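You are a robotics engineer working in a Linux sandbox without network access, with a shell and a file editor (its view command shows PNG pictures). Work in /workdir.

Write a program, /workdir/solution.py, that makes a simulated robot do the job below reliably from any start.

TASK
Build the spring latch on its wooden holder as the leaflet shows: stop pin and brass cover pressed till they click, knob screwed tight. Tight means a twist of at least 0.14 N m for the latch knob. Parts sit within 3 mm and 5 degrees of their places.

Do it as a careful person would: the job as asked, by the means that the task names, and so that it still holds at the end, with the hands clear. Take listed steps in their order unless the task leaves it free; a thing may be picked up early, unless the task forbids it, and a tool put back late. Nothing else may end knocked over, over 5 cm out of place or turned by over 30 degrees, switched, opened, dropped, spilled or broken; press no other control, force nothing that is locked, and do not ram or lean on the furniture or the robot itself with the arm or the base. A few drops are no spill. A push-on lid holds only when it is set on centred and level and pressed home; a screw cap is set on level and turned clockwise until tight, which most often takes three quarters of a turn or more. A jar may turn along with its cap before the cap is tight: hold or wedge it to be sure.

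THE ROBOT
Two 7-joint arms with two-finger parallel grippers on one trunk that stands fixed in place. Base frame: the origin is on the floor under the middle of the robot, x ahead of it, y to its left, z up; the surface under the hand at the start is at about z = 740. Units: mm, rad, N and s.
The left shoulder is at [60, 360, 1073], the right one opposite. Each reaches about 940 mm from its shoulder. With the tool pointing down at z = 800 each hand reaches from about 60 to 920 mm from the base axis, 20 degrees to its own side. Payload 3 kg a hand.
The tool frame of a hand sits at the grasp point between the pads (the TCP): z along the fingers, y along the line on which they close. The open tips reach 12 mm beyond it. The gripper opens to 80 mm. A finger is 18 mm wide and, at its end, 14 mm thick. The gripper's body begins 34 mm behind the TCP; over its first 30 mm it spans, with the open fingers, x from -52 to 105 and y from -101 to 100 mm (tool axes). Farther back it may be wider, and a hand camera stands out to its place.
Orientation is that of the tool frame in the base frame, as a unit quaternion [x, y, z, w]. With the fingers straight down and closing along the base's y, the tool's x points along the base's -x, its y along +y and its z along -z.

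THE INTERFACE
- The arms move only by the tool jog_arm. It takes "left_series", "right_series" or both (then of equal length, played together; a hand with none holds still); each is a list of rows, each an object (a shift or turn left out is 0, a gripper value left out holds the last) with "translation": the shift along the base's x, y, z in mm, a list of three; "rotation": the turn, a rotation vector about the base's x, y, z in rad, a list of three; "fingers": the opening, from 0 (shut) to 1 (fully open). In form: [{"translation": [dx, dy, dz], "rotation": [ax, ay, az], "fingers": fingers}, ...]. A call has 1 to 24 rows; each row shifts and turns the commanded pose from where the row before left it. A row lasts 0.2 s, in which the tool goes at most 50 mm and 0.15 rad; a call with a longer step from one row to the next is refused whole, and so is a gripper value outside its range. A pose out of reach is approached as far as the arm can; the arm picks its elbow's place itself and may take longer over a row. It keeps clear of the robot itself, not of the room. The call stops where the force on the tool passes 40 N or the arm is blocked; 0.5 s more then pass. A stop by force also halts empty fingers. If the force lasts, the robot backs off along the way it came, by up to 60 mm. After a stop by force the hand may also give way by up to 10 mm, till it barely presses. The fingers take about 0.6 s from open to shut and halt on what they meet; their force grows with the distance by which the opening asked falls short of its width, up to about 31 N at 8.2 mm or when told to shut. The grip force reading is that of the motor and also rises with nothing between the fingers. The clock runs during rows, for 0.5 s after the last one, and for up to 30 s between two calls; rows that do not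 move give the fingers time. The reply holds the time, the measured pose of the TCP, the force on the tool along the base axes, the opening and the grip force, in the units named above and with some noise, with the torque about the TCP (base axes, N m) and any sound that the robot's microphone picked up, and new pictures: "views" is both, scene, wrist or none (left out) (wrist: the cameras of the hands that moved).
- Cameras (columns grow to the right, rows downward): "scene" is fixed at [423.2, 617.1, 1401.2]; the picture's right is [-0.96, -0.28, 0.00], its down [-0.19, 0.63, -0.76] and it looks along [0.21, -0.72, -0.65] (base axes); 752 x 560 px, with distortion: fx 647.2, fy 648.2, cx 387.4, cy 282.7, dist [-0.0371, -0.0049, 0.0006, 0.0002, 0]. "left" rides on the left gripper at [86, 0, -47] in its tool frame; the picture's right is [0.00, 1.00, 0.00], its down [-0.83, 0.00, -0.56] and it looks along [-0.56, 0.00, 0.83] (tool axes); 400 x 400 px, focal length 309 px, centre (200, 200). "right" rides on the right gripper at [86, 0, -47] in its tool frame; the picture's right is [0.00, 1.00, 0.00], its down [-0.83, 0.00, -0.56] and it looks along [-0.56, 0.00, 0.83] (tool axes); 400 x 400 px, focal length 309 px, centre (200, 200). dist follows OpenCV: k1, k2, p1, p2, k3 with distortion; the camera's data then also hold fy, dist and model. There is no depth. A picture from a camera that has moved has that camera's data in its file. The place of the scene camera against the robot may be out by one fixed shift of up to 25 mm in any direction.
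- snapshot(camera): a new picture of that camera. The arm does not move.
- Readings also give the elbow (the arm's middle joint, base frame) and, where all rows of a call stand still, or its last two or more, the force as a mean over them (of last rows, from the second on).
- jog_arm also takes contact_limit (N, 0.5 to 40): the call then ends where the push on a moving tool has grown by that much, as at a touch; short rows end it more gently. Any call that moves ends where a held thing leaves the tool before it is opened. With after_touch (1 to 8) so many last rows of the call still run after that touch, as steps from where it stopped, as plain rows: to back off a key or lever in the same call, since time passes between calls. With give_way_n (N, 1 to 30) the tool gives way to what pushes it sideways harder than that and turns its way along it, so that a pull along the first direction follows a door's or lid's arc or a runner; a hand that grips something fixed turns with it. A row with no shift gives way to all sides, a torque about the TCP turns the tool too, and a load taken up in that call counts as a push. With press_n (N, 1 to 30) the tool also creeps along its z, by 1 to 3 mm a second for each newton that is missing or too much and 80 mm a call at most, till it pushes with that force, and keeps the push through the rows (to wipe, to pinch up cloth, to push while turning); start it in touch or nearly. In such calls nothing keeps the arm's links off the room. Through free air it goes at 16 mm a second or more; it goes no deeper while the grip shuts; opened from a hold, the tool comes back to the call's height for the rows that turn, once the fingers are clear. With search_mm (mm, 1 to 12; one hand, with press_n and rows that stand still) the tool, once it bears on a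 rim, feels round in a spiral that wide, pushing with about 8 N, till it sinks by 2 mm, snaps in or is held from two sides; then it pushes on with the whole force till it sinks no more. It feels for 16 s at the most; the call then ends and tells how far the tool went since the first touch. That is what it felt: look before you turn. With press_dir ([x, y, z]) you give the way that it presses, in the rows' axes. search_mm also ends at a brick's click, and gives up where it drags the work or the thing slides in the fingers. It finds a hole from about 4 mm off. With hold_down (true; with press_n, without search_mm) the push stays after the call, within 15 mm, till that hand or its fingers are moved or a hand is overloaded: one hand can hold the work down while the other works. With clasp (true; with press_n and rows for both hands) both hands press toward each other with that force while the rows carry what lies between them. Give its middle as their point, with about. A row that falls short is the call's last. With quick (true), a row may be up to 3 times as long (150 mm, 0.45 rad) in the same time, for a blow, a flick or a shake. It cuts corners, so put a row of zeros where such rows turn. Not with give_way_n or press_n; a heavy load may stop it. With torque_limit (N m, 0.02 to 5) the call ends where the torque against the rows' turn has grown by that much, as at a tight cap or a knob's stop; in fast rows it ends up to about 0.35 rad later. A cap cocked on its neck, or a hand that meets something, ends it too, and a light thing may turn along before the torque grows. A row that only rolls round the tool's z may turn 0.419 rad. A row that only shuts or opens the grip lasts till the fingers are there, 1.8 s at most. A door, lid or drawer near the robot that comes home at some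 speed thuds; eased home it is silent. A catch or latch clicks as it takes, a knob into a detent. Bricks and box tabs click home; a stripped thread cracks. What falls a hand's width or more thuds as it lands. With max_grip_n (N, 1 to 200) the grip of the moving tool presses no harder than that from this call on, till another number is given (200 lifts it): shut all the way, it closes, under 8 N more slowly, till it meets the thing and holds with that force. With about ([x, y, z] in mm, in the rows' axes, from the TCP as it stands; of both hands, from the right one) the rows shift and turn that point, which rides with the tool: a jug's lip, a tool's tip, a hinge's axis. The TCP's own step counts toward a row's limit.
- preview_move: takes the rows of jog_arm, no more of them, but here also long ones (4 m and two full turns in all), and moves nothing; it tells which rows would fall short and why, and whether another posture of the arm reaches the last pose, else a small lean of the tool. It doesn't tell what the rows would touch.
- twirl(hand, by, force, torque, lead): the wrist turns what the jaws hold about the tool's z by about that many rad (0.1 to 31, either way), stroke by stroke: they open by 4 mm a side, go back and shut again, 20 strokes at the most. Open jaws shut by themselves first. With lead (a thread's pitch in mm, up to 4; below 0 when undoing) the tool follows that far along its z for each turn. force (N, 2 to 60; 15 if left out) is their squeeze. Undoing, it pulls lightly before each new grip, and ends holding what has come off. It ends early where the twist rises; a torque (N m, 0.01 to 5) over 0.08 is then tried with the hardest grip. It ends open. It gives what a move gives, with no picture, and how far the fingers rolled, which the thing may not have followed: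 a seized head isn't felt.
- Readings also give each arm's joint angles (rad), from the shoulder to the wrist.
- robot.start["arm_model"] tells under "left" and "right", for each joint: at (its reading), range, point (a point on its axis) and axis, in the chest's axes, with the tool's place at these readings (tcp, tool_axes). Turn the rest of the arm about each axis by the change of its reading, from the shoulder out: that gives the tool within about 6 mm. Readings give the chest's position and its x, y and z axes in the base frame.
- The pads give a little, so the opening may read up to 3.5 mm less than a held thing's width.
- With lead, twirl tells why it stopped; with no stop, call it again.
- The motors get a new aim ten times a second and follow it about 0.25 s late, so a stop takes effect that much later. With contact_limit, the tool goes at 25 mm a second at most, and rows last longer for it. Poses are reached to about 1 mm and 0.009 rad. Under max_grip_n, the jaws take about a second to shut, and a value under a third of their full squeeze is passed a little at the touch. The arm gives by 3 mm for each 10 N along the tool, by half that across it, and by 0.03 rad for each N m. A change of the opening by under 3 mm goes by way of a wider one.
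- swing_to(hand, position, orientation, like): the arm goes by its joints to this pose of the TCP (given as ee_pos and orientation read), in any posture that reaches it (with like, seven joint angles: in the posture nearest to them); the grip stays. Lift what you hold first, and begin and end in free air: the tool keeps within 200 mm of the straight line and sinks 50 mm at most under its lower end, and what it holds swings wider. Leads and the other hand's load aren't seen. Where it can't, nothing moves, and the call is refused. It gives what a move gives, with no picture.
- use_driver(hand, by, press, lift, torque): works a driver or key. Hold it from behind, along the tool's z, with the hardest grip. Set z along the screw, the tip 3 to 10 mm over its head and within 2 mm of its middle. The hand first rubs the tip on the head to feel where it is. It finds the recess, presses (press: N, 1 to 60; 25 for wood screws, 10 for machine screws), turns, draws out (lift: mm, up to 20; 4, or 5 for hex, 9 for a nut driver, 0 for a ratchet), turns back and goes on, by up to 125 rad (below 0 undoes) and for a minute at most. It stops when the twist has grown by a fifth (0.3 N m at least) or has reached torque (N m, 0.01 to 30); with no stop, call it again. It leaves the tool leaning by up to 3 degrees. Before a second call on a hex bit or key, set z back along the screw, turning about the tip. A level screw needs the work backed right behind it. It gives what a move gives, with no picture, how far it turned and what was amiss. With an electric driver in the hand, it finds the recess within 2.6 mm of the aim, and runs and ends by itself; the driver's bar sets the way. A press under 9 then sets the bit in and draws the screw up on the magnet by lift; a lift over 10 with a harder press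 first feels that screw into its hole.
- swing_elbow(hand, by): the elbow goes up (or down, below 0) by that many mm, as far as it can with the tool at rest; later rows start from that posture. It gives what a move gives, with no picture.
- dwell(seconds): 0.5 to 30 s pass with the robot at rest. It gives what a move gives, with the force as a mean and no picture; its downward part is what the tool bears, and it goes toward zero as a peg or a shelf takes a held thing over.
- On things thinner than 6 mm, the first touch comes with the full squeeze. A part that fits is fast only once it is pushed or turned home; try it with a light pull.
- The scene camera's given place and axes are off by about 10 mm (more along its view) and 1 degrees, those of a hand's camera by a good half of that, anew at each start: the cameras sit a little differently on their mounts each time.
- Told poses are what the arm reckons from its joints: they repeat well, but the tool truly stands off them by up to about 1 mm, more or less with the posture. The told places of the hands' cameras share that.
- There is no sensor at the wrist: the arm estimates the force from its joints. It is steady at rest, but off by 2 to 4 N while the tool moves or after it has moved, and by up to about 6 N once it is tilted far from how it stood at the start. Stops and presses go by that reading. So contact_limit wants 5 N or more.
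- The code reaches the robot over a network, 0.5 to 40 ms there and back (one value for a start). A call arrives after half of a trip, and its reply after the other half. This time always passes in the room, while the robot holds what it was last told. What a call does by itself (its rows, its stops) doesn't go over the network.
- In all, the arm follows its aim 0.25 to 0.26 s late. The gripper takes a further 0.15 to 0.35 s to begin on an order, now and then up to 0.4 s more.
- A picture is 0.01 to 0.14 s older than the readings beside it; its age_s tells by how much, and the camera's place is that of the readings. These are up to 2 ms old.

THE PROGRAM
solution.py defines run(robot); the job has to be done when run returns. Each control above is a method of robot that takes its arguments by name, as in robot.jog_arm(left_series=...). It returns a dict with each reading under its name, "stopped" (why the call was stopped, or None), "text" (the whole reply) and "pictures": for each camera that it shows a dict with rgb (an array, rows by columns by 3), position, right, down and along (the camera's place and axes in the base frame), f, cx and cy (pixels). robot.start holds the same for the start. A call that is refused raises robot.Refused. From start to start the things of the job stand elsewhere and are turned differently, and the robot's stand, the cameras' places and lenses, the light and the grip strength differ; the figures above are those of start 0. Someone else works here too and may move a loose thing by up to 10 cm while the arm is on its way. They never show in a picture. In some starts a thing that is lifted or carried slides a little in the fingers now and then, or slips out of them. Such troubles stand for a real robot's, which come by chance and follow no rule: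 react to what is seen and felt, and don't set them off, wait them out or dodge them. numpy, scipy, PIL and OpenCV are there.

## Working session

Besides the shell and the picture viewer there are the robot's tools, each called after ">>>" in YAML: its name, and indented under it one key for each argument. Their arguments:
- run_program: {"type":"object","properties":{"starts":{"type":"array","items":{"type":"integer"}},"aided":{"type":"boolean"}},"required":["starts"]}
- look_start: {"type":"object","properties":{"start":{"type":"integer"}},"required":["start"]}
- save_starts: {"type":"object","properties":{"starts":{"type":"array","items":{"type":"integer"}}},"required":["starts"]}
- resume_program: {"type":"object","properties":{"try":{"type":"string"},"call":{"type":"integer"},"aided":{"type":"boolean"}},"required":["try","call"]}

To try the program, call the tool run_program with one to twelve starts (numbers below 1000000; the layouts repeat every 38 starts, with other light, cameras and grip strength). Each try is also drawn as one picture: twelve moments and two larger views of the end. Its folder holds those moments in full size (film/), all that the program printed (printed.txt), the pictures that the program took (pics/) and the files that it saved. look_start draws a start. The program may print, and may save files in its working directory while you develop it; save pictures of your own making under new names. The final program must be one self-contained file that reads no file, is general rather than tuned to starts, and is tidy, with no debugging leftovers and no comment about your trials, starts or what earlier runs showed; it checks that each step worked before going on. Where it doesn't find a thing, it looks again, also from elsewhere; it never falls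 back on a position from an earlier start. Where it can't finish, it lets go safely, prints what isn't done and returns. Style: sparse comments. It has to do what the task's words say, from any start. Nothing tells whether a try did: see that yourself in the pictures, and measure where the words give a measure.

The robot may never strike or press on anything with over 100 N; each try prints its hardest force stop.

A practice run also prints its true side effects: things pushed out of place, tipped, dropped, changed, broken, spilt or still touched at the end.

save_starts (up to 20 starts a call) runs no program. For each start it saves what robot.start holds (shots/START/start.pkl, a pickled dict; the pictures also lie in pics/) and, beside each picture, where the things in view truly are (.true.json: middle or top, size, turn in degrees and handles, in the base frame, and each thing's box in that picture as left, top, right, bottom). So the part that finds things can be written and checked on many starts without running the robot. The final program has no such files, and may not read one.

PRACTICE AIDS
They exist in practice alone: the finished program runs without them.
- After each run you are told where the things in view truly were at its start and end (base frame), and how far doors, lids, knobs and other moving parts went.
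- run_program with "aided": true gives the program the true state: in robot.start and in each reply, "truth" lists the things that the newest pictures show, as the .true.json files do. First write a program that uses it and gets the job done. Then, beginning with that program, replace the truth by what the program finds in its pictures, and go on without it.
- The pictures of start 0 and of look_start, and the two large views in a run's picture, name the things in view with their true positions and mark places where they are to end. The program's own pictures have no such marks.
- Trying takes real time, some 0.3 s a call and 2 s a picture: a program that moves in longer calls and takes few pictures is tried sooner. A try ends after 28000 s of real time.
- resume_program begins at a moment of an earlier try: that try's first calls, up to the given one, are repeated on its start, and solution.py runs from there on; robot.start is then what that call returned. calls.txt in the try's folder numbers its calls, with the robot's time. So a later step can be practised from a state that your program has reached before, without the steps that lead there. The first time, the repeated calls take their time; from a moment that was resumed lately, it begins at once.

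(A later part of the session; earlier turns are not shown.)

```bash
cd /workdir && cat src/c_vision.py
```

```text
# ---------------------------------------------------------------- seeing

MOUNT = move(86, 0, -47) @ turn(y=-34.22) @ turn(z=90)
LYING = (20, 20, 0.3, 0.3, 0.3, 20)


def ramp(value, low, high):
    return np.clip((value - low) / (high - low), 0, 1)


def blur(image, sigma):
    return cv2.GaussianBlur(image, (0, 0), sigma)


def sample(image, uv, how=cv2.INTER_LINEAR):
    uv = uv.astype(np.float32)
    return cv2.remap(image, uv[..., 0], uv[..., 1], how, borderMode=cv2.BORDER_REPLICATE)


class Camera:
    """What is learnt about a hand's camera: how it sits on the tool and how it shows the grey of the table."""

    def __init__(self):
        self.mount = MOUNT.copy()
        self.grey = np.full(3, 120, np.float32)


class View:
    def __init__(self, camera, picture, tool, width):
        self.camera, self.tool, self.width = camera, tool, width
        self.rgb = blur(picture["rgb"].astype(np.float32), 0.6)
        self.f, self.mid = picture["f"], np.array([picture["cx"], picture["cy"]]) - 0.5
        self.size = np.array(self.rgb.shape[1::-1])
        self.maps = {}

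    @property
    def pose(self):
        return self.tool @ self.camera.mount

    def pixels(self, P):
        return self.f * P[..., :2] / np.maximum(P[..., 2:], 1) + self.mid.astype(P.dtype)

    def within(self, uv, border=2):
        return ((uv > border) & (uv < self.size - 1 - border)).all(-1)

    def ground(self, uv):
        rays = np.c_[(uv - self.mid) / self.f, np.ones(len(uv))] @ self.pose[:3, :3].T
        return self.pose[:3, 3] + rays * (TABLE - self.pose[2, 3]) / np.minimum(rays[:, 2:], -1e-3)

    @cached_property
    def open_sight(self):
        """1 where the fingers don't block the view."""
        mask = np.ones(self.rgb.shape[:2], np.uint8)
        for solid in fingers(round(self.width, 1)).solids:
            uv = self.pixels(apply(inv(self.camera.mount), solid.reshape(-1, 3)))
            cv2.fillConvexPoly(mask, cv2.convexHull(np.round(uv).astype(np.int32)), 0)
        return cv2.erode(mask, np.ones((7, 7), np.uint8)).astype(np.float32)

    def shows(self, P):
        uv = self.pixels(apply(inv(self.pose), P))
        return self.within(uv) & (sample(self.open_sight, uv[None])[0] > 0.5)

    @cached_property
    def gradient(self):
        """The strength of the edge at each pixel, from 0 to 1, and twice the angle of its normal."""
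        image = np.log(self.rgb + 25)
        gx, gy = (cv2.Sobel(image, cv2.CV_32F, *d) / 8 for d in ((1, 0), (0, 1)))
        a, b = (gx * gx - gy * gy).mean(2), 2 * (gx * gy).mean(2)
        return np.hypot(a, b) ** 0.5, np.arctan2(b, a)

    def oriented(self, slack):
        """For eight directions of an edge: how well one within slack pixels runs that way."""
        if slack not in self.maps:
            strength, angle = self.gradient
            strength = ramp(strength, 0.008, 0.03) * ramp(strength / (cv2.dilate(strength, np.ones((3, 3))) + 1e-6), 0.6, 0.9)
            disc = cv2.getStructuringElement(cv2.MORPH_ELLIPSE, (2 * (slack // 2) + 1,) * 2)
            self.maps[slack] = np.stack([
                blur(cv2.dilate((strength * ramp(np.cos(angle - k * np.pi / 4), 0.6, 0.9)).astype(np.float32), disc), 0.4 * slack)
                for k in range(8)])
        return self.maps[slack]

    @cached_property
    def colours(self):
        """Brightness, redness and yellowness against the table's grey, as logarithms."""
        r, g, b = cv2.split(np.log((blur(self.rgb, 0.7) + 8) / (self.camera.grey + 8)))
        return (r + g) / 2, r - g, g - b

    def material(self, name):
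        """How much each pixel looks like that material, from 0 to 1."""
        if name not in self.maps:
            light, red, yellow = self.colours
            plain = ramp(red + yellow, 0.25, 0.16)

            def above_ground(image, scale):
                small = np.clip(128 + scale * image[::4, ::4], 0, 255).astype(np.uint8)
                ground = cv2.resize(cv2.medianBlur(small, 25), image.shape[::-1]).astype(np.float32)
                return image - (ground - 127.5) / scale

            self.maps[name] = {
                "brass": lambda: ramp(yellow, 0.33, 0.5) * ramp(red, 0.6, 0.45),
                "wood": lambda: ramp(red, 0.04, 0.08) * ramp(yellow, 0.06, 0.12) * ramp(yellow, 0.5, 0.35),
                "dark": lambda: ramp(light, -0.35, -0.6) * plain,
                "steel": lambda: ramp(above_ground(light, 100), 0.02, 0.2) * plain,
                "nylon": lambda: plain * np.maximum(ramp(above_ground(light, 100), 0.1, 0.3) * ramp(red + yellow, -0.03, 0.02),
                                                    ramp(above_ground(red + yellow, 300), 0.02, 0.06)),
                "coils": lambda: ramp(blur(np.minimum(self.gradient[0], 0.06), 2.5), 0.015, 0.04) * plain
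                * ramp(blur(light, 2.5), -0.7, -0.5),
            }[name]().astype(np.float32)
        return self.maps[name]

    def edges(self, shape, pose, reach, others=()):
        """The shape's edge points (camera frame), how the picture's edges move with them, how far off these lie."""
        C = inv(self.pose) @ pose
        index, outline = shape.seen(inv(C)[:3, 3])
        P = apply(C, shape.points[index])
        keep = self.within(self.pixels(P), 3) & (P[:, 2] > 10)
        for other, at in others:
            back = inv(at) @ self.pose
            keep[keep] = ~other.hides(apply(back, P[keep]) if keep.any() else np.zeros((0, 3)), back[:3, 3], 0.5)
        index, outline, P = index[keep], outline[keep], P[keep]
        if not len(index):
            return P, P, np.zeros(0), np.zeros(0), np.zeros(0), outline
        uv = self.pixels(P)
        along = 10 * (self.pixels(P + 0.1 * shape.tangents[index] @ C[:3, :3].T) - uv)
        span = norm(along, axis=1) * shape.length[index]
        along = unit(along)
        normal = along[:, ::-1] * (1, -1)
        steps = np.arange(-reach - 1, reach + 1.01, 0.5)
        line = uv[:, None] + steps[:, None] * normal[:, None]
        profile = sum(sample(self.rgb, line + k * along[:, None], cv2.INTER_CUBIC) for k in (-1.2, 0, 1.2)) / 3
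        slope = norm(profile[:, 2:] - profile[:, :-2], axis=2) / np.sqrt(3)
        slope /= (profile.mean((1, 2))[:, None] + 60) / 180
        peak = (slope[:, 1:-1] >= slope[:, :-2]) & (slope[:, 1:-1] > slope[:, 2:])
        merit = peak * np.minimum(slope[:, 1:-1], 25) * np.exp(-0.5 * (steps[2:-2] / (0.6 * reach)) ** 2)
        i, j = np.arange(len(uv)), merit.argmax(1) + 1
        a, b, c = slope[i, j - 1], slope[i, j], slope[i, j + 1]
        found = merit.max(1) > 0
        offset = found * (steps[j + 1] + 0.25 * (a - c) / np.minimum(a - 2 * b + c, -1e-6))
        pull = self.f / P[:, 2:] * np.c_[normal, -(normal * P[:, :2]).sum(1) / P[:, 2]]
        return P, pull, offset, found * ramp(b, 2, 8), span, outline

    def blockers(self, others=()):
        return [(fingers(round(self.width, 1)), self.tool), *others]

    def match(self, shape, poses, slack, material=None):
        """How well the picture bears out each of many poses, and which share of the shape is in view."""
        C = (inv(self.pose) @ poses).astype(np.float32)
        eye = unit(-np.einsum("nji,nj->ni", C[:, :3, :3], C[:, :3, 3]) - shape.centre)
        azimuth = np.round(np.degrees(np.arctan2(eye[:, 1], eye[:, 0])) / 15).astype(int) % 24
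        elevation = np.round(np.degrees(np.arcsin(np.clip(eye[:, 2], -1, 1))) / 10).astype(int) + 9
        key, maps = azimuth * 19 + elevation, self.oriented(slack)
        score, share = np.zeros(len(poses)), np.zeros(len(poses))
        for k in np.unique(key):
            points, members = shape.template(int(k // 19 * 15), int(k % 19 * 10 - 90)), np.flatnonzero(key == k)
            for n in np.array_split(members, len(members) // 2000 + 1):
                uv = self.pixels(points @ C[n, :3, :3].transpose(0, 2, 1) + C[n, None, :3, 3])
                way = uv[:, 60:120] - uv[:, :60]
                way = np.round(np.arctan2(way[..., 0], -way[..., 1]) * 8 / np.pi).astype(int) % 8
                u, v = (np.clip(uv[..., i] + 0.5, 0, self.size[i] - 1).astype(int) for i in (0, 1))
                seen = self.within(uv) * (self.open_sight[v, u] if material else 1)

                def mean(values, part):
                    return (values * seen[:, part]).sum(1) / np.maximum(seen[:, part].sum(1), 1)

                score[n], share[n] = mean(maps[way, v[:, :60], u[:, :60]], slice(60)), seen[:, :60].mean(1)
                if material:
                    stuff = self.material(material)[v[:, 120:], u[:, 120:]]
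                    score[n] = (score[n] + mean(stuff[:, :30], slice(120, 150)) - mean(stuff[:, 30:], slice(150, 180))) / 2
        return score, share


def twist_rows(P, pull, frame):
    """How edge offsets change with a small shift (mm) and turn (degrees) in the axes of frame."""
    P, pull = apply(inv(frame), P), pull @ frame[:3, :3]
    return np.c_[pull, np.radians(np.cross(P, pull))]


def robust_step(rows, offsets, weights, reach, spread, drift):
    stiff = 1 / np.asarray(spread, float) ** 2
    step = np.zeros(len(stiff))
    for scale in (reach, reach / 2, reach / 3, reach / 4):
        w = weights / (1 + ((offsets - rows @ step) / scale) ** 2) ** 2
        step = np.linalg.solve((rows.T * w) @ rows + np.diag(stiff), (rows.T * w) @ offsets - stiff * drift)
    return step


def fit(shape, pose, views, spread=LYING, reaches=(5, 3, 2, 2), others=(), axes=np.eye(4)):
    """Moves the pose onto the edges in the views; spread says how far it may be off along and about the axes."""
    drift = np.zeros(6)
    for reach in reaches:
        frame = axes.copy()
        frame[:3, 3] = apply(pose, shape.centre)
        found = [(view, view.edges(shape, pose, reach, view.blockers(others))) for view in views]
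        rows = np.vstack([twist_rows(e[0], e[1], inv(view.pose) @ frame) for view, e in found])
        offsets, weights = (np.concatenate(c) for c in zip(*((e[2], e[3] * np.minimum(e[4] / 3, 1)) for _, e in found)))
        step = robust_step(rows, offsets, weights, reach, spread, drift)
        drift += step
        pose = frame @ nudge(step) @ inv(frame) @ pose
    return pose


def support(shape, pose, view, others=()):
    """The share of the shape's edges that the picture shows, and their length in pixels."""
    _, _, offset, strength, span, outline = view.edges(shape, pose, 2, view.blockers(others))
    weight = span * np.where(outline, 1, 0.5)
    return (weight * strength * ramp(abs(offset), 1.5, 0.7)).sum() / (weight.sum() + 1e-9), span.sum()


def slid(shape, pose, view, others, span):
    """The pose shifted along its own x to where the edges across that axis agree best with the view."""
    def merit(x):
        _, pull, offset, strength, length, _ = view.edges(shape, pose @ move(x), 2, view.blockers(others))
        across = abs(unit(pull) @ (inv(view.pose) @ pose)[:3, 0])
        return (length * across * (strength * ramp(abs(offset), 2, 0.5) - 0.4)).sum() - 0.3 * abs(x)

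    return pose @ move(max(np.arange(-span, span + 0.1, 0.5), key=merit))


def shifted(pose, **spans):
    """The pose shifted over a grid; each span is (half its width, its step)."""
    grid = np.meshgrid(*(np.arange(-spans[a][0], spans[a][0] + 1e-6, spans[a][1]) if a in spans else [0] for a in "xyz"))
    poses = np.tile(pose, (grid[0].size, 1, 1))
    poses[:, :3, 3] += np.stack([g.ravel() for g in grid], 1)
    return poses


def calibrate(camera, views, sights=(), holder=None, reaches=(6, 4, 3, 2, 2)):
    """Fits the camera's mount to the fingers in the views and, with sights of the holder, to that too."""
    for reach in reaches:
        rows, offsets, weights = [], [], []
        for view, on_holder in [(v, False) for v in views] + [(v, True) for v in sights]:
            thing = (HOLDER.shape, holder, reach, view.blockers()) if on_holder else (fingers(view.width), view.tool, reach)
            P, pull, offset, strength, _, _ = view.edges(*thing)
            own = twist_rows(P, pull, inv(view.pose) @ holder) if on_holder else np.zeros((len(P), 6))
            rows.append(np.c_[-twist_rows(P, pull, np.eye(4)), own])
            offsets.append(offset)
            weights.append(strength if on_holder else strength / len(views))
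        off = inv(MOUNT) @ camera.mount
        spread = (10, 10, 10) + ((0.6,) * 3 if sights else (0.02,) * 3) + (20, 20, 1, 0.05, 0.05, 20)
        step = robust_step(np.vstack(rows), np.concatenate(offsets), np.concatenate(weights), reach, spread,
                           np.r_[off[:3, 3], rotvec(off), np.zeros(6)])
        camera.mount = camera.mount @ nudge(step)
        holder = holder @ nudge(step[6:]) if sights else holder
    return holder


def find_mount(camera, views):
    """The fingers are what stays put in pictures taken from different places with the same opening."""
    view, hand = copy.copy(views[0]), fingers(views[0].width)
    view.maps = {5: np.min([v.oriented(5) for v in views if abs(v.width - view.width) < 1], 0)}
    tried = []
    for depth in range(-28, 32, 4):
        camera.mount = MOUNT @ move(z=depth)
        shifts = shifted(np.eye(4), x=(18, 1), y=(18, 1))
        score, share = view.match(hand, view.pose @ shifts @ inv(camera.mount), 5)
        camera.mount = camera.mount @ inv(shifts[(score * np.minimum(share, 0.2)).argmax()])
        calibrate(camera, views, reaches=(8, 5, 3, 2))
        found = [v.edges(fingers(v.width), v.tool, 2) for v in views]
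        tried.append((np.concatenate([e[3] * (abs(e[2]) < 1) for e in found]).mean(), camera.mount))
    quality, camera.mount = max(tried, key=lambda t: t[0])
    return quality


def find_grey(camera, views):
    spots = np.array([(x, y, TABLE) for x in range(540, 760, 4) for y in range(-150, 250, 4)], float)
    camera.grey = np.median(np.vstack([sample(v.rgb, v.pixels(apply(inv(v.pose), spots))[None])[0][v.shows(spots)]
                                       for v in views]), 0)


def rate(kind, pose, view, others=()):
    """How sure the view is of the thing at this pose (0 to 1), and how much that view counts."""
    edges, length = support(kind.shape, pose, view, others)
    if not length:
        return 0.0, 0.0
    plain, share = view.match(kind.shape, pose[None], 2)
    both, share = view.match(kind.shape, pose[None], 2, kind.material)
    return (edges + 2 * both[0] - plain[0]) / 2, length * share[0] ** 2


def guesses(kind, view, allowed, count):
    """The likeliest poses of the thing on the table in one view."""
    shape, eye = kind.shape, view.pose[:3, 3]
    slack = int(np.clip(5 * view.f / (1.2 * (eye[2] - TABLE)), 5, 11))
    stuff = blur(view.material(kind.material), slack / 2)
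    around = cv2.blur(stuff, (int(shape.radius * slack * 0.6) + 20,) * 2)
    grid = shifted(move(*eye[:2], TABLE), x=(400, 4), y=(400, 4))[:, :3, 3]
    grid = grid[(norm(grid - eye, axis=1) < 1.75 * (eye[2] - TABLE)) & allowed(grid)]
    found = []
    for rest in kind.rests[:1] if kind is BAR else kind.rests:
        uv = view.pixels(apply(inv(view.pose), grid + apply(rest, shape.centre)))
        inside = np.flatnonzero(view.within(uv))
        if not len(inside):
            continue
        spots = grid[inside[(sample(stuff, uv[None, inside])[0] > 0.2) & (sample(around, uv[None, inside])[0] < 0.8)]]
        turns = np.array([turn(z=a) @ rest for a in kind.yaws(rest, min(300 / shape.radius, 15))
                          if a < 180 or len(variants(kind, rest)) == 1 or abs(rest[2, 2]) < 0.5])
        poses = np.repeat(turns[None], len(spots), 0)
        poses[:, :, :3, 3] += spots[:, None]
        poses = poses.reshape(-1, 4, 4)
        score, share = view.match(shape, poses, slack, kind.material)
        score *= np.minimum(1, share / 0.7)
        for _ in range(count if len(poses) else 0):
            best = score.argmax()
            if score[best] > 0.33:
                found.append((score[best], poses[best]))
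            score[norm(poses[:, :2, 3] - poses[best, :2, 3], axis=1) < max(12, shape.radius / 2)] = 0
    return [pose for _, pose in sorted(found, key=lambda f: -f[0])[:count + len(kind.rests) - 1]]


def variants(kind, pose):
    """The pose and those with the same outline."""
    turns = [np.eye(4), FLIP] if kind in (PLATE, COVER, BAR, BOARD) else [np.eye(4)]
    turns += [T @ turn(x=90) for T in turns] if kind is BAR else []
    return [pose @ T for T in turns]


def best_variant(kind, sightings, others=()):
    """Which of the variants the (view, pose) pairs bear out best."""
    found = np.array([[support(kind.shape, variant, view, others) for variant in variants(kind, pose)] for view, pose in sightings])
    return ((found[..., 0] - 0.4) * found[..., 1]).sum(0).argmax()


def look_for(kind, views, allowed, count=2):
    """Places of the thing on the table as (certainty, pose), the surest first."""
    shape, found = kind.shape, []
    for view in views:
        for guess in guesses(kind, view, allowed, count):
            pose = fit(shape, guess, [view], (4, 4, 0.2, 0.03, 0.03, 10), (5, 3, 2))
            if rate(kind, pose, view)[0] < 0.35:
                continue
            witnesses = [v for v in views if v is view or v.shows(apply(pose, shape.corners)).mean() > 0.6]
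            fitted = [(v, pose if v is view else fit(shape, pose, [v], (1.5, 1.5, 0.2, 0.03, 0.03, 1), (3, 2))) for v in witnesses]
            i = best_variant(kind, fitted)
            sure, weight = np.array([rate(kind, variants(kind, p)[i], v) for v, p in fitted]).T
            found.append((sure @ weight ** 2 / (weight @ weight + 1e-9), variants(kind, pose)[i]))
    kept = []
    for sure, pose in sorted(found, key=lambda f: -f[0]):
        if all(norm(apply(pose, shape.centre) - apply(p, shape.centre)) > max(11, shape.radius / 2) for _, p in kept):
            kept.append((sure, pose))
    return kept


def resolve(kind, centre, views, others=()):
    """The pose of a round thing near centre, however it leans, as (certainty, pose)."""
    shape, found = kind.shape, []
    tilts = [kind.resting(turn(y=a)) for a in range(0, 91 if kind is SPRING else 181, 15)]
    poses = np.array([shifted(move(*centre[:2], TABLE) @ turn(z=a) @ rest, x=(12, 2), y=(12, 2))
                      for rest in tilts for a in kind.yaws(rest, 20)])
    score = sum(view.match(shape, poses.reshape(-1, 4, 4), 5, kind.material)[0] for view in views).reshape(poses.shape[:2])
    for k in np.argsort(-score.max(1))[:12]:
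        pose = fit(shape, poses[k, score[k].argmax()], views, (3, 3, 0.7, 6, 6, 6), (6, 4, 3, 2), others)
        sure, weight = np.array([rate(kind, pose, view, others) for view in views]).T
        found.append((sure @ weight / (weight.sum() + 1e-9), pose))
    sure, pose = max(found, key=lambda f: f[0])
    axis = pose[:3, 0] if kind is SPRING else pose[:3, 2]
    tilt = np.degrees(-np.arcsin(axis[2]) if kind is SPRING else np.arccos(axis[2]))
    tilt = next((a for a in (0, 90, -90, 180) if abs(tilt - a) < 4), tilt)
    level = move(*apply(pose, shape.centre)[:2], TABLE) @ turn(z=np.degrees(np.arctan2(axis[1], axis[0])))
    return sure, level @ kind.resting(turn(y=tilt))


def seen_at(views, P, image):
    """The mean of image(view) at the points P over the views that show them; NaN where none does."""
    flat, total, count = P.reshape(-1, 3), 0, 0
    for view in views:
        uv = view.pixels(apply(inv(view.pose), flat))
        u, v = np.clip(uv + 0.5, 0, view.size - 1).astype(int).T
        shown = view.within(uv) * view.open_sight[v, u]
        total, count = total + shown * image(view)[v, u], count + shown
    return np.where(count > 0, total / np.maximum(count, 1), np.nan).reshape(P.shape[:-1])


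def find_tape(views):
    """The y of the yellow line that bounds the work place on the left."""
    ys = np.arange(100.0, 600, 2)
    P = np.array([[(x, y, TABLE) for x in range(520, 800, 5)] for y in ys])
    yellow = np.nan_to_num(seen_at(views, P, lambda v: v.material("brass"))).mean(1)
    yellow = np.convolve(yellow, np.ones(7) / 7, "same")
    return ys[yellow.argmax()] if yellow.max() > 0.4 else 450.0


def find_leaflet(views, tape):
    """The leaflet: a bright page that begins along a straight foot, to the right of the tape."""
    def best(poses, inside, outside):
        a, b = (seen_at(views, P @ poses[:, :3, :3].transpose(0, 2, 1) + poses[:, None, :3, 3], lambda v: v.colours[0])
                for P in (inside, outside))
        return poses[np.nan_to_num(np.clip(a - b, -0.1, 0.25)).sum(1).argmax()]

    foot = np.c_[np.arange(-200, 201, 10), np.zeros((41, 2))]
    sides = np.array([(x, 0.51 * z, z) for x in (-1, 1) for z in range(6, 60, 6)])
    pose = best(np.vstack([shifted(move(870, tape - y, TABLE) @ turn(z=a), x=(170, 3))
                           for a in np.arange(-105, -74, 1.5) for y in range(200, 460, 40)]), foot + (0, 3, 7), foot - (0, 7, 0))
    return best(np.array([pose @ move(x, y) @ turn(z=a) for x in range(-81, 82, 3) for y in range(-12, 5, 2) for a in (-2, -1, 0, 1, 2)]),
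                np.vstack([foot + (0, 2, 5), sides * (206, 1, 1)]), np.vstack([foot - (0, 3, 0), sides * (215, 1, 1)]))
```

```bash
cd /workdir && cat src/d_arm.py src/e_plan.py src/f_job.py
```

```text
# ---------------------------------------------------------------- moving

STILL = {"translation": [0, 0, 0]}


class Setback(Exception):
    """A step went wrong in a way that a new look and another try may mend."""


class Stuck(Exception):
    """The job can't be finished."""


def lean_of(T):
    """The turn (degrees) that takes straight down onto the tool's z."""
    return unit(np.cross((0, 0, -1), T[:3, 2])) * np.degrees(np.arccos(np.clip(-T[2, 2], -1, 1)))


def rows_between(poses):
    return [{"translation": (b[:3, 3] - a[:3, 3]).tolist(), "rotation": np.radians(rotvec(b @ inv(a))).tolist()}
            for a, b in zip(poses, poses[1:])]


def steps(a, b, n):
    shift, rotation = b[:3, 3] - a[:3, 3], rotvec(b @ inv(a))
    return [move(*shift * k / n) @ about(a[:3, 3], turn(*rotation * k / n)) @ a for k in range(n + 1)]


def divide(poses, mm, degrees):
    """The same way in steps that are no longer than this."""
    way = [poses[0]]
    for a, b in zip(poses, poses[1:]):
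        length = max(norm(b[:3, 3] - a[:3, 3]) / mm, norm(rotvec(b @ inv(a))) / degrees)
        way += steps(a, b, max(1, int(np.ceil(length))))[1:]
    return way


class Arm:
    def __init__(self, robot, side, readings):
        self.robot, self.side, self.readings = robot, side, readings
        self.sign = 1 if side == "left" else -1
        self.shoulder = np.add(robot.start["chest position"], robot.start["arm_model"][side]["point"][0])
        self.camera = Camera()
        self.load = self.in_hand = self.as_seen = self.grip_width = self.taken_at = None
        self.anchored, self.heard = False, ""

    @property
    def pose(self):
        T = move(*self.readings[self.side + "_ee_pos"])
        T[:3, :3] = Rotation.from_quat(self.readings[self.side + "_orientation"]).as_matrix()
        return T

    @property
    def width(self):
        return self.readings[self.side + "_width"]

    @property
    def force(self):
        return np.array(self.readings[self.side + "_force"])

    @property
    def clicked(self):
        return "snap" in self.heard or "click" in self.heard

    def wrist(self, T):
        """For tool poses: about where the wrist's middle is, and the last joint's angle in degrees."""
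        z = T[..., :3, 2]
        inward = unit((self.shoulder - T[..., :3, 3]) * (1, 1, 0))
        inward = unit(inward - z * (inward * z).sum(-1, keepdims=True))
        across = np.cross(z, inward)
        offset = unit(inward + 0.8 * across * across[..., 2:])
        angle = -self.sign * np.degrees(np.arctan2((np.cross(offset, T[..., :3, 0]) * z).sum(-1), (offset * T[..., :3, 0]).sum(-1)))
        return T[..., :3, 3] - 207 * z + 88 * offset, wrap(angle + 45) - 45

    def strain(self, T):
        """How awkward tool poses are for this arm; infinite where they are out of reach."""
        wrist, angle = self.wrist(T)
        span = norm(wrist - self.shoulder, axis=-1)
        lean = np.degrees(np.arccos(np.clip(-T[..., 2, 2], -1, 1)))
        cost = lean / 15 + abs(angle + 20) / 300 + 1.5 * ramp(span, 680, 714) + span / 1000 + ramp(abs(angle + 45), 135, 160)
        return np.where((span < 714) & (abs(angle + 45) < 160) & (lean < 54), cost, np.inf)

    def heading(self, T, angle):
        """The tool's yaw, with as many full turns as suit that angle of the last joint."""
        yaw = yaw_of(turn(*-lean_of(T)) @ T @ DOWN)
        near = np.degrees(np.arctan2(*(T[:3, 3] - self.shoulder)[1::-1])) + self.sign * angle
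        return near + wrap(yaw - near)

    def sweep(self, a, b):
        """Poses from a to b that turn the wrist the way round that its last joint allows."""
        ends = np.array([np.r_[T[:3, 3], lean_of(T), self.heading(T, self.wrist(T)[1])] for T in (a, b)])
        change = ends[1] - ends[0]
        n = 1 + int(max(norm(change[:3]) / 130, norm(change[3:6]) / 25, abs(change[6]) / 40))
        return [move(*s[:3]) @ turn(*s[3:6]) @ turn(z=s[6]) @ DOWN for s in np.linspace(*ends, n + 1)]

    def reaches(self, poses):
        poses = [self.pose] + list(poses)
        keep = np.unique(np.linspace(0, len(poses) - 1, 25).round().astype(int))
        try:
            reply = self.robot.preview_move(**{self.side + "_series": rows_between([poses[k] for k in keep])})
        except self.robot.Refused:
            return False
        return "fall short" not in reply["text"]

    def note(self, reply):
        self.readings.update(reply)
        self.heard += str(reply.get("heard") or "")
        if self.load and self.width < self.grip_width - 3:
            self.load, lost = None, self.load
            lost.pose, lost.sure = self.pose @ self.in_hand, False
            raise Setback(f"the {lost.kind.name} slipped out of the fingers")
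        return reply

    def jog(self, rows, **options):
        for k in range(0, len(rows), 24):
            reply = self.note(self.robot.jog_arm(**{self.side + "_series": rows[k:k + 24]}, **options))
            if reply["stopped"]:
                break
        return reply

    def follow(self, poses, speed=45):
        """Goes through free air, speed mm a row at most."""
        if self.load:
            speed = min(speed, 30)
        reply = self.jog(rows_between(divide([self.pose, *poses], speed, 8)))
        if reply["stopped"]:
            raise Setback(f"the {self.side} arm was stopped on its way")
        if norm(self.pose[:3, 3] - poses[-1][:3, 3]) > 4:
            self.jog(rows_between(divide([self.pose, poses[-1]], speed, 8)))

    def settle(self, target, within=0.25):
        for _ in range(5):
            if norm(self.pose[:2, 3] - target[:2, 3]) < within and norm(rotvec(target @ inv(self.pose))) < 0.5:
                break
            self.follow([target])

    def feel(self, target, speed=3, limit=7):
        """Goes slowly to the target; tells whether it met something on the way."""
        return bool(self.jog(rows_between(divide([self.pose, target], speed, 2)), contact_limit=limit)["stopped"])

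    def press(self, force, rows=4, **options):
        return self.jog([STILL] * rows, press_n=force, press_dir=[0, 0, -1], **options)

    def roll(self, degrees, **options):
        n = int(abs(degrees) / 8) + 1
        self.jog([{"rotation": [0, 0, np.radians(degrees) / n]}] * n + [STILL] * 2, **options)

    def rise(self, height, speed=20):
        self.follow([move(z=height) @ self.pose], speed)

    def open(self, width):
        self.load, self.anchored = None, False
        self.jog([{"fingers": min(width / 80, 1)}])

    def shut(self, force=60):
        self.jog([{"fingers": 0}], max_grip_n=force)
        self.jog([STILL])

    def view(self, picture):
        tool = np.eye(4)
        tool[:3, :3] = Rotation.from_matrix(np.array([picture[k] for k in ("right", "down", "along")]).T).as_matrix()
        tool = tool @ inv(MOUNT)
        tool[:3, 3] = self.pose[:3, 3]
        return View(self.camera, picture, tool, self.width)

    def look(self):
        return self.view(self.jog([STILL], views="wrist")["pictures"][self.side])


# ---------------------------------------------------------------- planning

Plan = namedtuple("Plan", "cost arm take opening leave grip width")


class Thing:
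    def __init__(self, kind, pose=None):
        self.kind, self.shape, self.pose = kind, kind.shape, pose
        self.sure, self.known, self.placed = pose is not None, False, False

    @property
    def centre(self):
        return apply(self.pose, self.shape.centre)


def gap(a, pose_a, b, pose_b, enough=15.0):
    """About how far apart two shapes are, up to enough."""
    least = enough
    if norm(apply(pose_a, a.centre) - apply(pose_b, b.centre)) < a.radius + b.radius + enough:
        for one, other, T in ((a, b, inv(pose_b) @ pose_a), (b, a, inv(pose_a) @ pose_b)):
            P = apply(T, one.points)
            P = P[((P > other.corners.min(0) - enough) & (P < other.corners.max(0) + enough)).all(1)]
            least = min(least, other.distance(P).min()) if len(P) else least
    return least


def lowest(shape, T):
    return (shape.corners @ T[..., 2, :3, None])[..., 0].min(-1) + T[..., 2, 3]


class Table:
    """What is known of the things on the table, and the ways among them."""

    def __init__(self):
        self.things, self.walls, self.bounds = [], [], None

    def loose(self, *apart):
        return [t for t in self.things if t not in apart and t.pose is not None and not t.placed and t.kind is not BOARD]

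    def obstacles(self, *apart):
        return [(t.shape, t.pose) for t in self.things if t not in apart and t.pose is not None] + self.walls

    def room(self, arm, tool, width, thing=None, keep_out=()):
        """How much the hand and wrist have to spare at this pose."""
        wrist = arm.wrist(tool)[0]
        least = wrist[2] - TABLE - 70
        for shape, pose in self.obstacles(thing) + list(keep_out):
            least = min(least, gap(hand(width), tool, shape, pose), shape.distance(apply(inv(pose), [wrist]))[0] - 65)
        return least

    def raised(self, tool, load=None, in_hand=None):
        """The pose straight above from which the hand and its load pass over everything."""
        low = min(lowest(hand(80), tool), lowest(load.shape, tool @ in_hand) if load else np.inf)
        top = max([TABLE + 44] + [apply(t.pose, t.shape.corners)[:, 2].max() for t in self.things
                                  if t is not load and t.pose is not None])
        return move(z=max(0, top + 10 - low)) @ tool

    def route(self, arm, start, end, load=None, in_hand=None):
        """Poses up from start, over the things and down to end; None if the leaflet is in every way."""
        a, b = self.raised(start, load, in_hand), self.raised(end, load, in_hand)
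        for pull in (0, 60, 140):
            c, d = (move(*unit((arm.shoulder - T[:3, 3]) * (1, 1, 0)) * pull) @ T for T in (a, b))
            poses = [self.raised(T, load, in_hand) for T in [a] * bool(pull) + arm.sweep(c, d) + [b] * bool(pull)]
            between = divide(poses, 40, 12)[1:-1]
            if all(gap(shape, T @ offset, *wall) > 4 for T in between for wall in self.walls
                   for shape, offset in [(hand(50), np.eye(4))] + ([(load.shape, in_hand)] if load else [])):
                return poses + [end]
        return None

    def spots(self, thing, rests, keep_out):
        """Free poses for the thing on the table, those with room round them and near the middle first."""
        obstacles = self.obstacles(thing) + keep_out
        low, high = self.bounds
        P = np.array([(x, y, TABLE + 3) for x in np.arange(low[0], high[0], 10) for y in np.arange(low[1], high[1], 10)])
        room = np.min([shape.distance(apply(inv(pose), P)) for shape, pose in obstacles]
                      + [(P[:, :2] - low).min(1), (high - P[:, :2]).min(1)], 0)
        cost = norm(P[:, :2] - (560, 0), axis=1) / 200 + norm(P - thing.centre, axis=1) / 600 - np.minimum(room - thing.shape.radius, 45) / 20
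        places = []
        for _ in range(6):
            places.append(P[cost.argmin(), :2])
            cost[norm(P[:, :2] - places[-1], axis=1) < 70] = np.inf
        for rest, place in itertools.product(rests, places):
            for yaw in thing.kind.yaws(rest, 30):
                pose = move(*place, TABLE) @ turn(z=yaw) @ rest
                corners = apply(pose, thing.shape.corners)[:, :2]
                if (corners > low).all() and (corners < high).all() and all(gap(thing.shape, pose, *o) > 10 for o in obstacles):
                    yield pose


class Holds:
    """The grips with which the arms can hold a thing at one pose and along a way of offsets from it."""

    def __init__(self, table, arms, thing, pose, way=(), upright=False, only=None, keep_out=()):
        self.table, self.arms, self.thing, self.way, self.known = table, arms, thing, (np.eye(4), *way), {}
        self.grips, self.keep_out = thing.kind.grips, keep_out
        grips = np.array([grip for _, grip, _ in self.grips])
        self.tools = pose @ np.array(thing.kind.twins) @ grips[:, None]
        floor = np.array([lowest(hand(width + 8), tools) for (_, _, width), tools in zip(self.grips, self.tools)]) - TABLE
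        bad = (floor < 0.6) | (abs(self.tools[..., 2, 1]) > 0.1) | (upright & (grips[:, None, 2, 2] > -0.999))
        self.cost = np.array([np.max([arm.strain(offset @ self.tools) for offset in self.way], 0) for arm in arms])
        self.cost[:, bad] = np.inf
        self.cost[[only not in (None, arm) for arm in arms]] = np.inf
        if any(gap(thing.shape, offset @ pose, t.shape, t.pose) < 4 for offset in way for t in table.loose(thing)):
            self.cost[:] = np.inf

    def stands(self, a, g):
        """(cost, tool, opening) for that arm and grip, the best first."""
        if (a, g) not in self.known:
            cost, width, found = self.cost[a, g], self.grips[g][2], []
            for k in np.argsort(cost)[:np.isfinite(cost).sum()]:
                if len(found) > 2 and cost[k] > found[0][0] + 0.5:
                    break
                for extra, least in ((12, 2.5), (6, 0.4)):
                    room = min(self.table.room(self.arms[a], offset @ self.tools[g, k], width + extra, self.thing, self.keep_out)
                               for offset in self.way)
                    if room > least:
                        found.append((cost[k] + 0.5 * (extra < 12) + ramp(room, 4, 0), self.tools[g, k], width + extra))
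                        break
                    if room < -5:
                        break
                found.sort(key=lambda f: f[0])
            self.known[a, g] = found[:3]
        return self.known[a, g]

    def plans(self, goal, slack=0.7):
        """Ways to take the thing here and leave it at the goal's pose, the best first."""
        bound = self.cost.min(2) + goal.cost.min(2) + [cost for cost, _, _ in self.grips]
        found = []
        for k in np.argsort(bound, axis=None)[:np.isfinite(bound).sum()]:
            a, g = np.unravel_index(k, bound.shape)
            if found and bound[a, g] > found[0].cost + slack:
                break
            cost, grip, width = self.grips[g]
            if self.stands(a, g):
                found += [Plan(cost + c + d, self.arms[a], take, opening, leave, grip, width)
                          for (c, take, opening), (d, leave, _) in itertools.product(self.stands(a, g), goal.stands(a, g))]
                found.sort(key=lambda plan: plan.cost)
        return found


# ---------------------------------------------------------------- knowing the table

SURVEY = ((450, 300, -100, 50), (450, 100, -300, 50), (690, 100, -300, 80), (690, 300, -100, 80))
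KIT = (BOARD, PLATE, COVER, BAR, KNOB, GUIDE, GUIDE, PIN, SPRING)


class Bench:
    """The two arms and what they have seen."""

    def __init__(self, robot):
        self.robot, self.readings = robot, dict(robot.start)
        self.arms = [Arm(robot, side, self.readings) for side in ("left", "right")]
        self.table = Table()
        self.holder, self.kit = Thing(HOLDER), [Thing(kind) for kind in KIT]
        self.table.things = [self.holder] + self.kit
        self.tape = self.leaflet = None

    def others(self, thing):
        return [(t.kind.screen, t.pose) for t in self.table.things if t is not thing and t.sure]

    def make_way(self, arm):
        other = self.arms[arm is self.arms[0]]
        if not other.anchored:
            self.park(other)

    def go(self, arm, pose):
        self.make_way(arm)
        self.travel(arm, pose)

    def travel(self, arm, pose):
        route = self.table.route(arm, arm.pose, pose, arm.load, arm.in_hand)
        if not route:
            raise Setback("the leaflet is in the way")
        arm.follow(route)

    def park(self, arm):
        home = move(430, 360 * arm.sign, 1000) @ DOWN
        if norm(arm.pose[:3, 3] - home[:3, 3]) > 10:
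            self.travel(arm, home)

    def survey(self, shift=(0, 0, 0)):
        views = []
        for x, *ys, width in SURVEY:
            goals = [move(*shift) @ move(x, y, 975) @ DOWN for y in ys]
            n = max(len(divide([arm.pose, goal], 45, 8)) for arm, goal in zip(self.arms, goals))
            series = {arm.side + "_series": [dict(row, fingers=width / 80) for row in rows_between(steps(arm.pose, goal, n))]
                      + [STILL] * 2 for arm, goal in zip(self.arms, goals)}
            reply = self.robot.jog_arm(**series, views="wrist")
            self.readings.update(reply)
            views += [arm.view(reply["pictures"][arm.side]) for arm in self.arms]
        return views

    def get_bearings(self):
        """Finds how the cameras sit, the holder, the bounds of the work place and the parts."""
        views = []
        for shift in ((0, 0, 0), (-30, 40, -20), (-20, -50, 10)):
            views += self.survey(shift)
            own = [[v for v in views if v.camera is arm.camera] for arm in self.arms]
            quality = [find_mount(arm.camera, seen) for arm, seen in zip(self.arms, own)]
            for arm, seen in zip(self.arms, own):
                find_grey(arm.camera, seen)
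            self.tape = find_tape(views)
            found = look_for(HOLDER, views, lambda P: (P[:, 0] > 400) & (P[:, 1] < self.tape - 50))
            if min(quality) > 0.35 and found and found[0][0] > 0.55:
                break
        else:
            raise Stuck("the holder wasn't found")
        pose = found[0][1]
        self.holder.pose, self.holder.sure, self.holder.placed = pose if yaw_of(pose) < 0 else pose @ FLIP, True, True
        self.leaflet = find_leaflet(views, self.tape) @ move(y=-5)
        self.table.walls = [(LEAFLET.shape, self.leaflet), (NEIGHBOUR, move(y=self.tape, z=TABLE))]
        for arm, seen in zip(self.arms, own):
            self.tune(arm, seen)
        self.take_stock(views)
        P = np.vstack([apply(t.pose, t.shape.corners)[:, :2] for t in self.table.things if t.sure])
        self.table.bounds = P.min(0), np.array([P[:, 0].max(), self.tape - 25])

    def tune(self, arm, views):
        """Refines a camera's mount by close looks at the holder."""
        def refine():
            sights = [v for v in views if v.shows(apply(self.holder.pose, HOLDER.shape.corners)).mean() > 0.5]
            self.holder.pose = calibrate(arm.camera, views, sights, self.holder.pose)

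        refine()
        for k in range(3):
            views.append(self.look_at(self.holder.centre, 85, [arm], views[len(views) - k:]))
        refine()

    def look_at(self, point, height, arms=None, unlike=()):
        """A view of the point from whichever side a hand gets to best, other than those of the given views."""
        options = [(arm.strain(tool) + back / 40 + norm(tool[:3, 3] - arm.pose[:3, 3]) / 600, arm, tool)
                   for arm, yaw, back in itertools.product(arms or self.arms, range(0, 360, 20), (0, 30, 60, 100))
                   for tool in [move(*point[:2], TABLE + height) @ turn(z=yaw) @ move(54 - 0.68 * height - back) @ DOWN]]
        for cost, arm, tool in sorted(options, key=lambda o: o[0] + sum(max(0, o[2][:3, 0] @ v.tool[:3, 0] - 0.4) * 6 for v in unlike)):
            if np.isfinite(cost) and self.table.room(arm, tool, 80) > 8 and self.table.route(arm, arm.pose, tool):
                self.go(arm, tool)
                if arm.width < 75:
                    arm.open(80)
                return arm.look()
        raise Setback("no hand gets near enough to look")

    def in_work_place(self, P):
        x, y, _ = apply(inv(self.leaflet), P).T
        return (P[:, 0] > 330) & (P[:, 0] < 980) & (P[:, 1] < self.tape + 30) & ((y < 15) | (abs(x) > 210))

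    def take_stock(self, views):
        """Looks in the views for the things whose places aren't known."""
        for kind in dict.fromkeys(t.kind for t in self.kit if not t.sure):
            for sure, pose in look_for(kind, views, self.in_work_place, 3):
                wanted = [t for t in self.kit if t.kind is kind and not t.sure]
                on_tape = kind.material != "dark" and abs(apply(pose, kind.shape.centre)[1] - self.tape) < 15
                if wanted and sure > (0.7 if on_tape else 0.55) and self.in_work_place(pose[None, :3, 3])[0] and all(
                        gap(kind.shape, pose, *other) > -2 for other in self.others(None)):
                    wanted[0].pose, wanted[0].sure, wanted[0].known = pose, True, False

    def doubt(self, views):
        """Marks the loose things that the views don't show where they were."""
        for thing in self.table.loose(*(arm.load for arm in self.arms)):
            others = self.others(thing)
            rates = [rate(thing.kind, fit(thing.shape, thing.pose, [v], (2, 2, 0.5, 0.3, 0.3, 2), (4, 3, 2), others), v, others)[0]
                     for v in views if thing.sure and v.shows(apply(thing.pose, thing.shape.corners)).all()]
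            if rates and max(rates) < 0.4:
                thing.sure = False

    def inspect(self, thing):
        """Makes out from two sides how the thing lies."""
        views = [self.look_at(thing.centre, 75 if thing.kind.round else 110)]
        views.append(self.look_at(thing.centre, 75 if thing.kind.round else 110, unlike=views))
        if thing.kind.round:
            sure, pose = resolve(thing.kind, thing.centre, views, self.others(thing))
            thing.pose, thing.sure = (pose, True) if sure > 0.5 else (thing.pose, False)
        else:
            thing.sure = False
            self.take_stock(views)
        thing.known = thing.sure

    def search(self, thing):
        """Looks for a thing round where it was last, then over the whole table."""
        for shift in (None, (0, 0, 0), (-30, 60, -60), (-40, -60, -60)):
            if shift:
                for arm in self.arms:
                    self.park(arm)
                views = self.survey(shift)
            else:
                views = [] if thing.pose is None else [self.look_at(thing.centre, 200)]
            self.doubt(views)
            self.take_stock(views)
            if thing.sure:
                self.inspect(thing)
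            if thing.sure:
                return
        raise Stuck(f"the {thing.kind.name} wasn't found")
```

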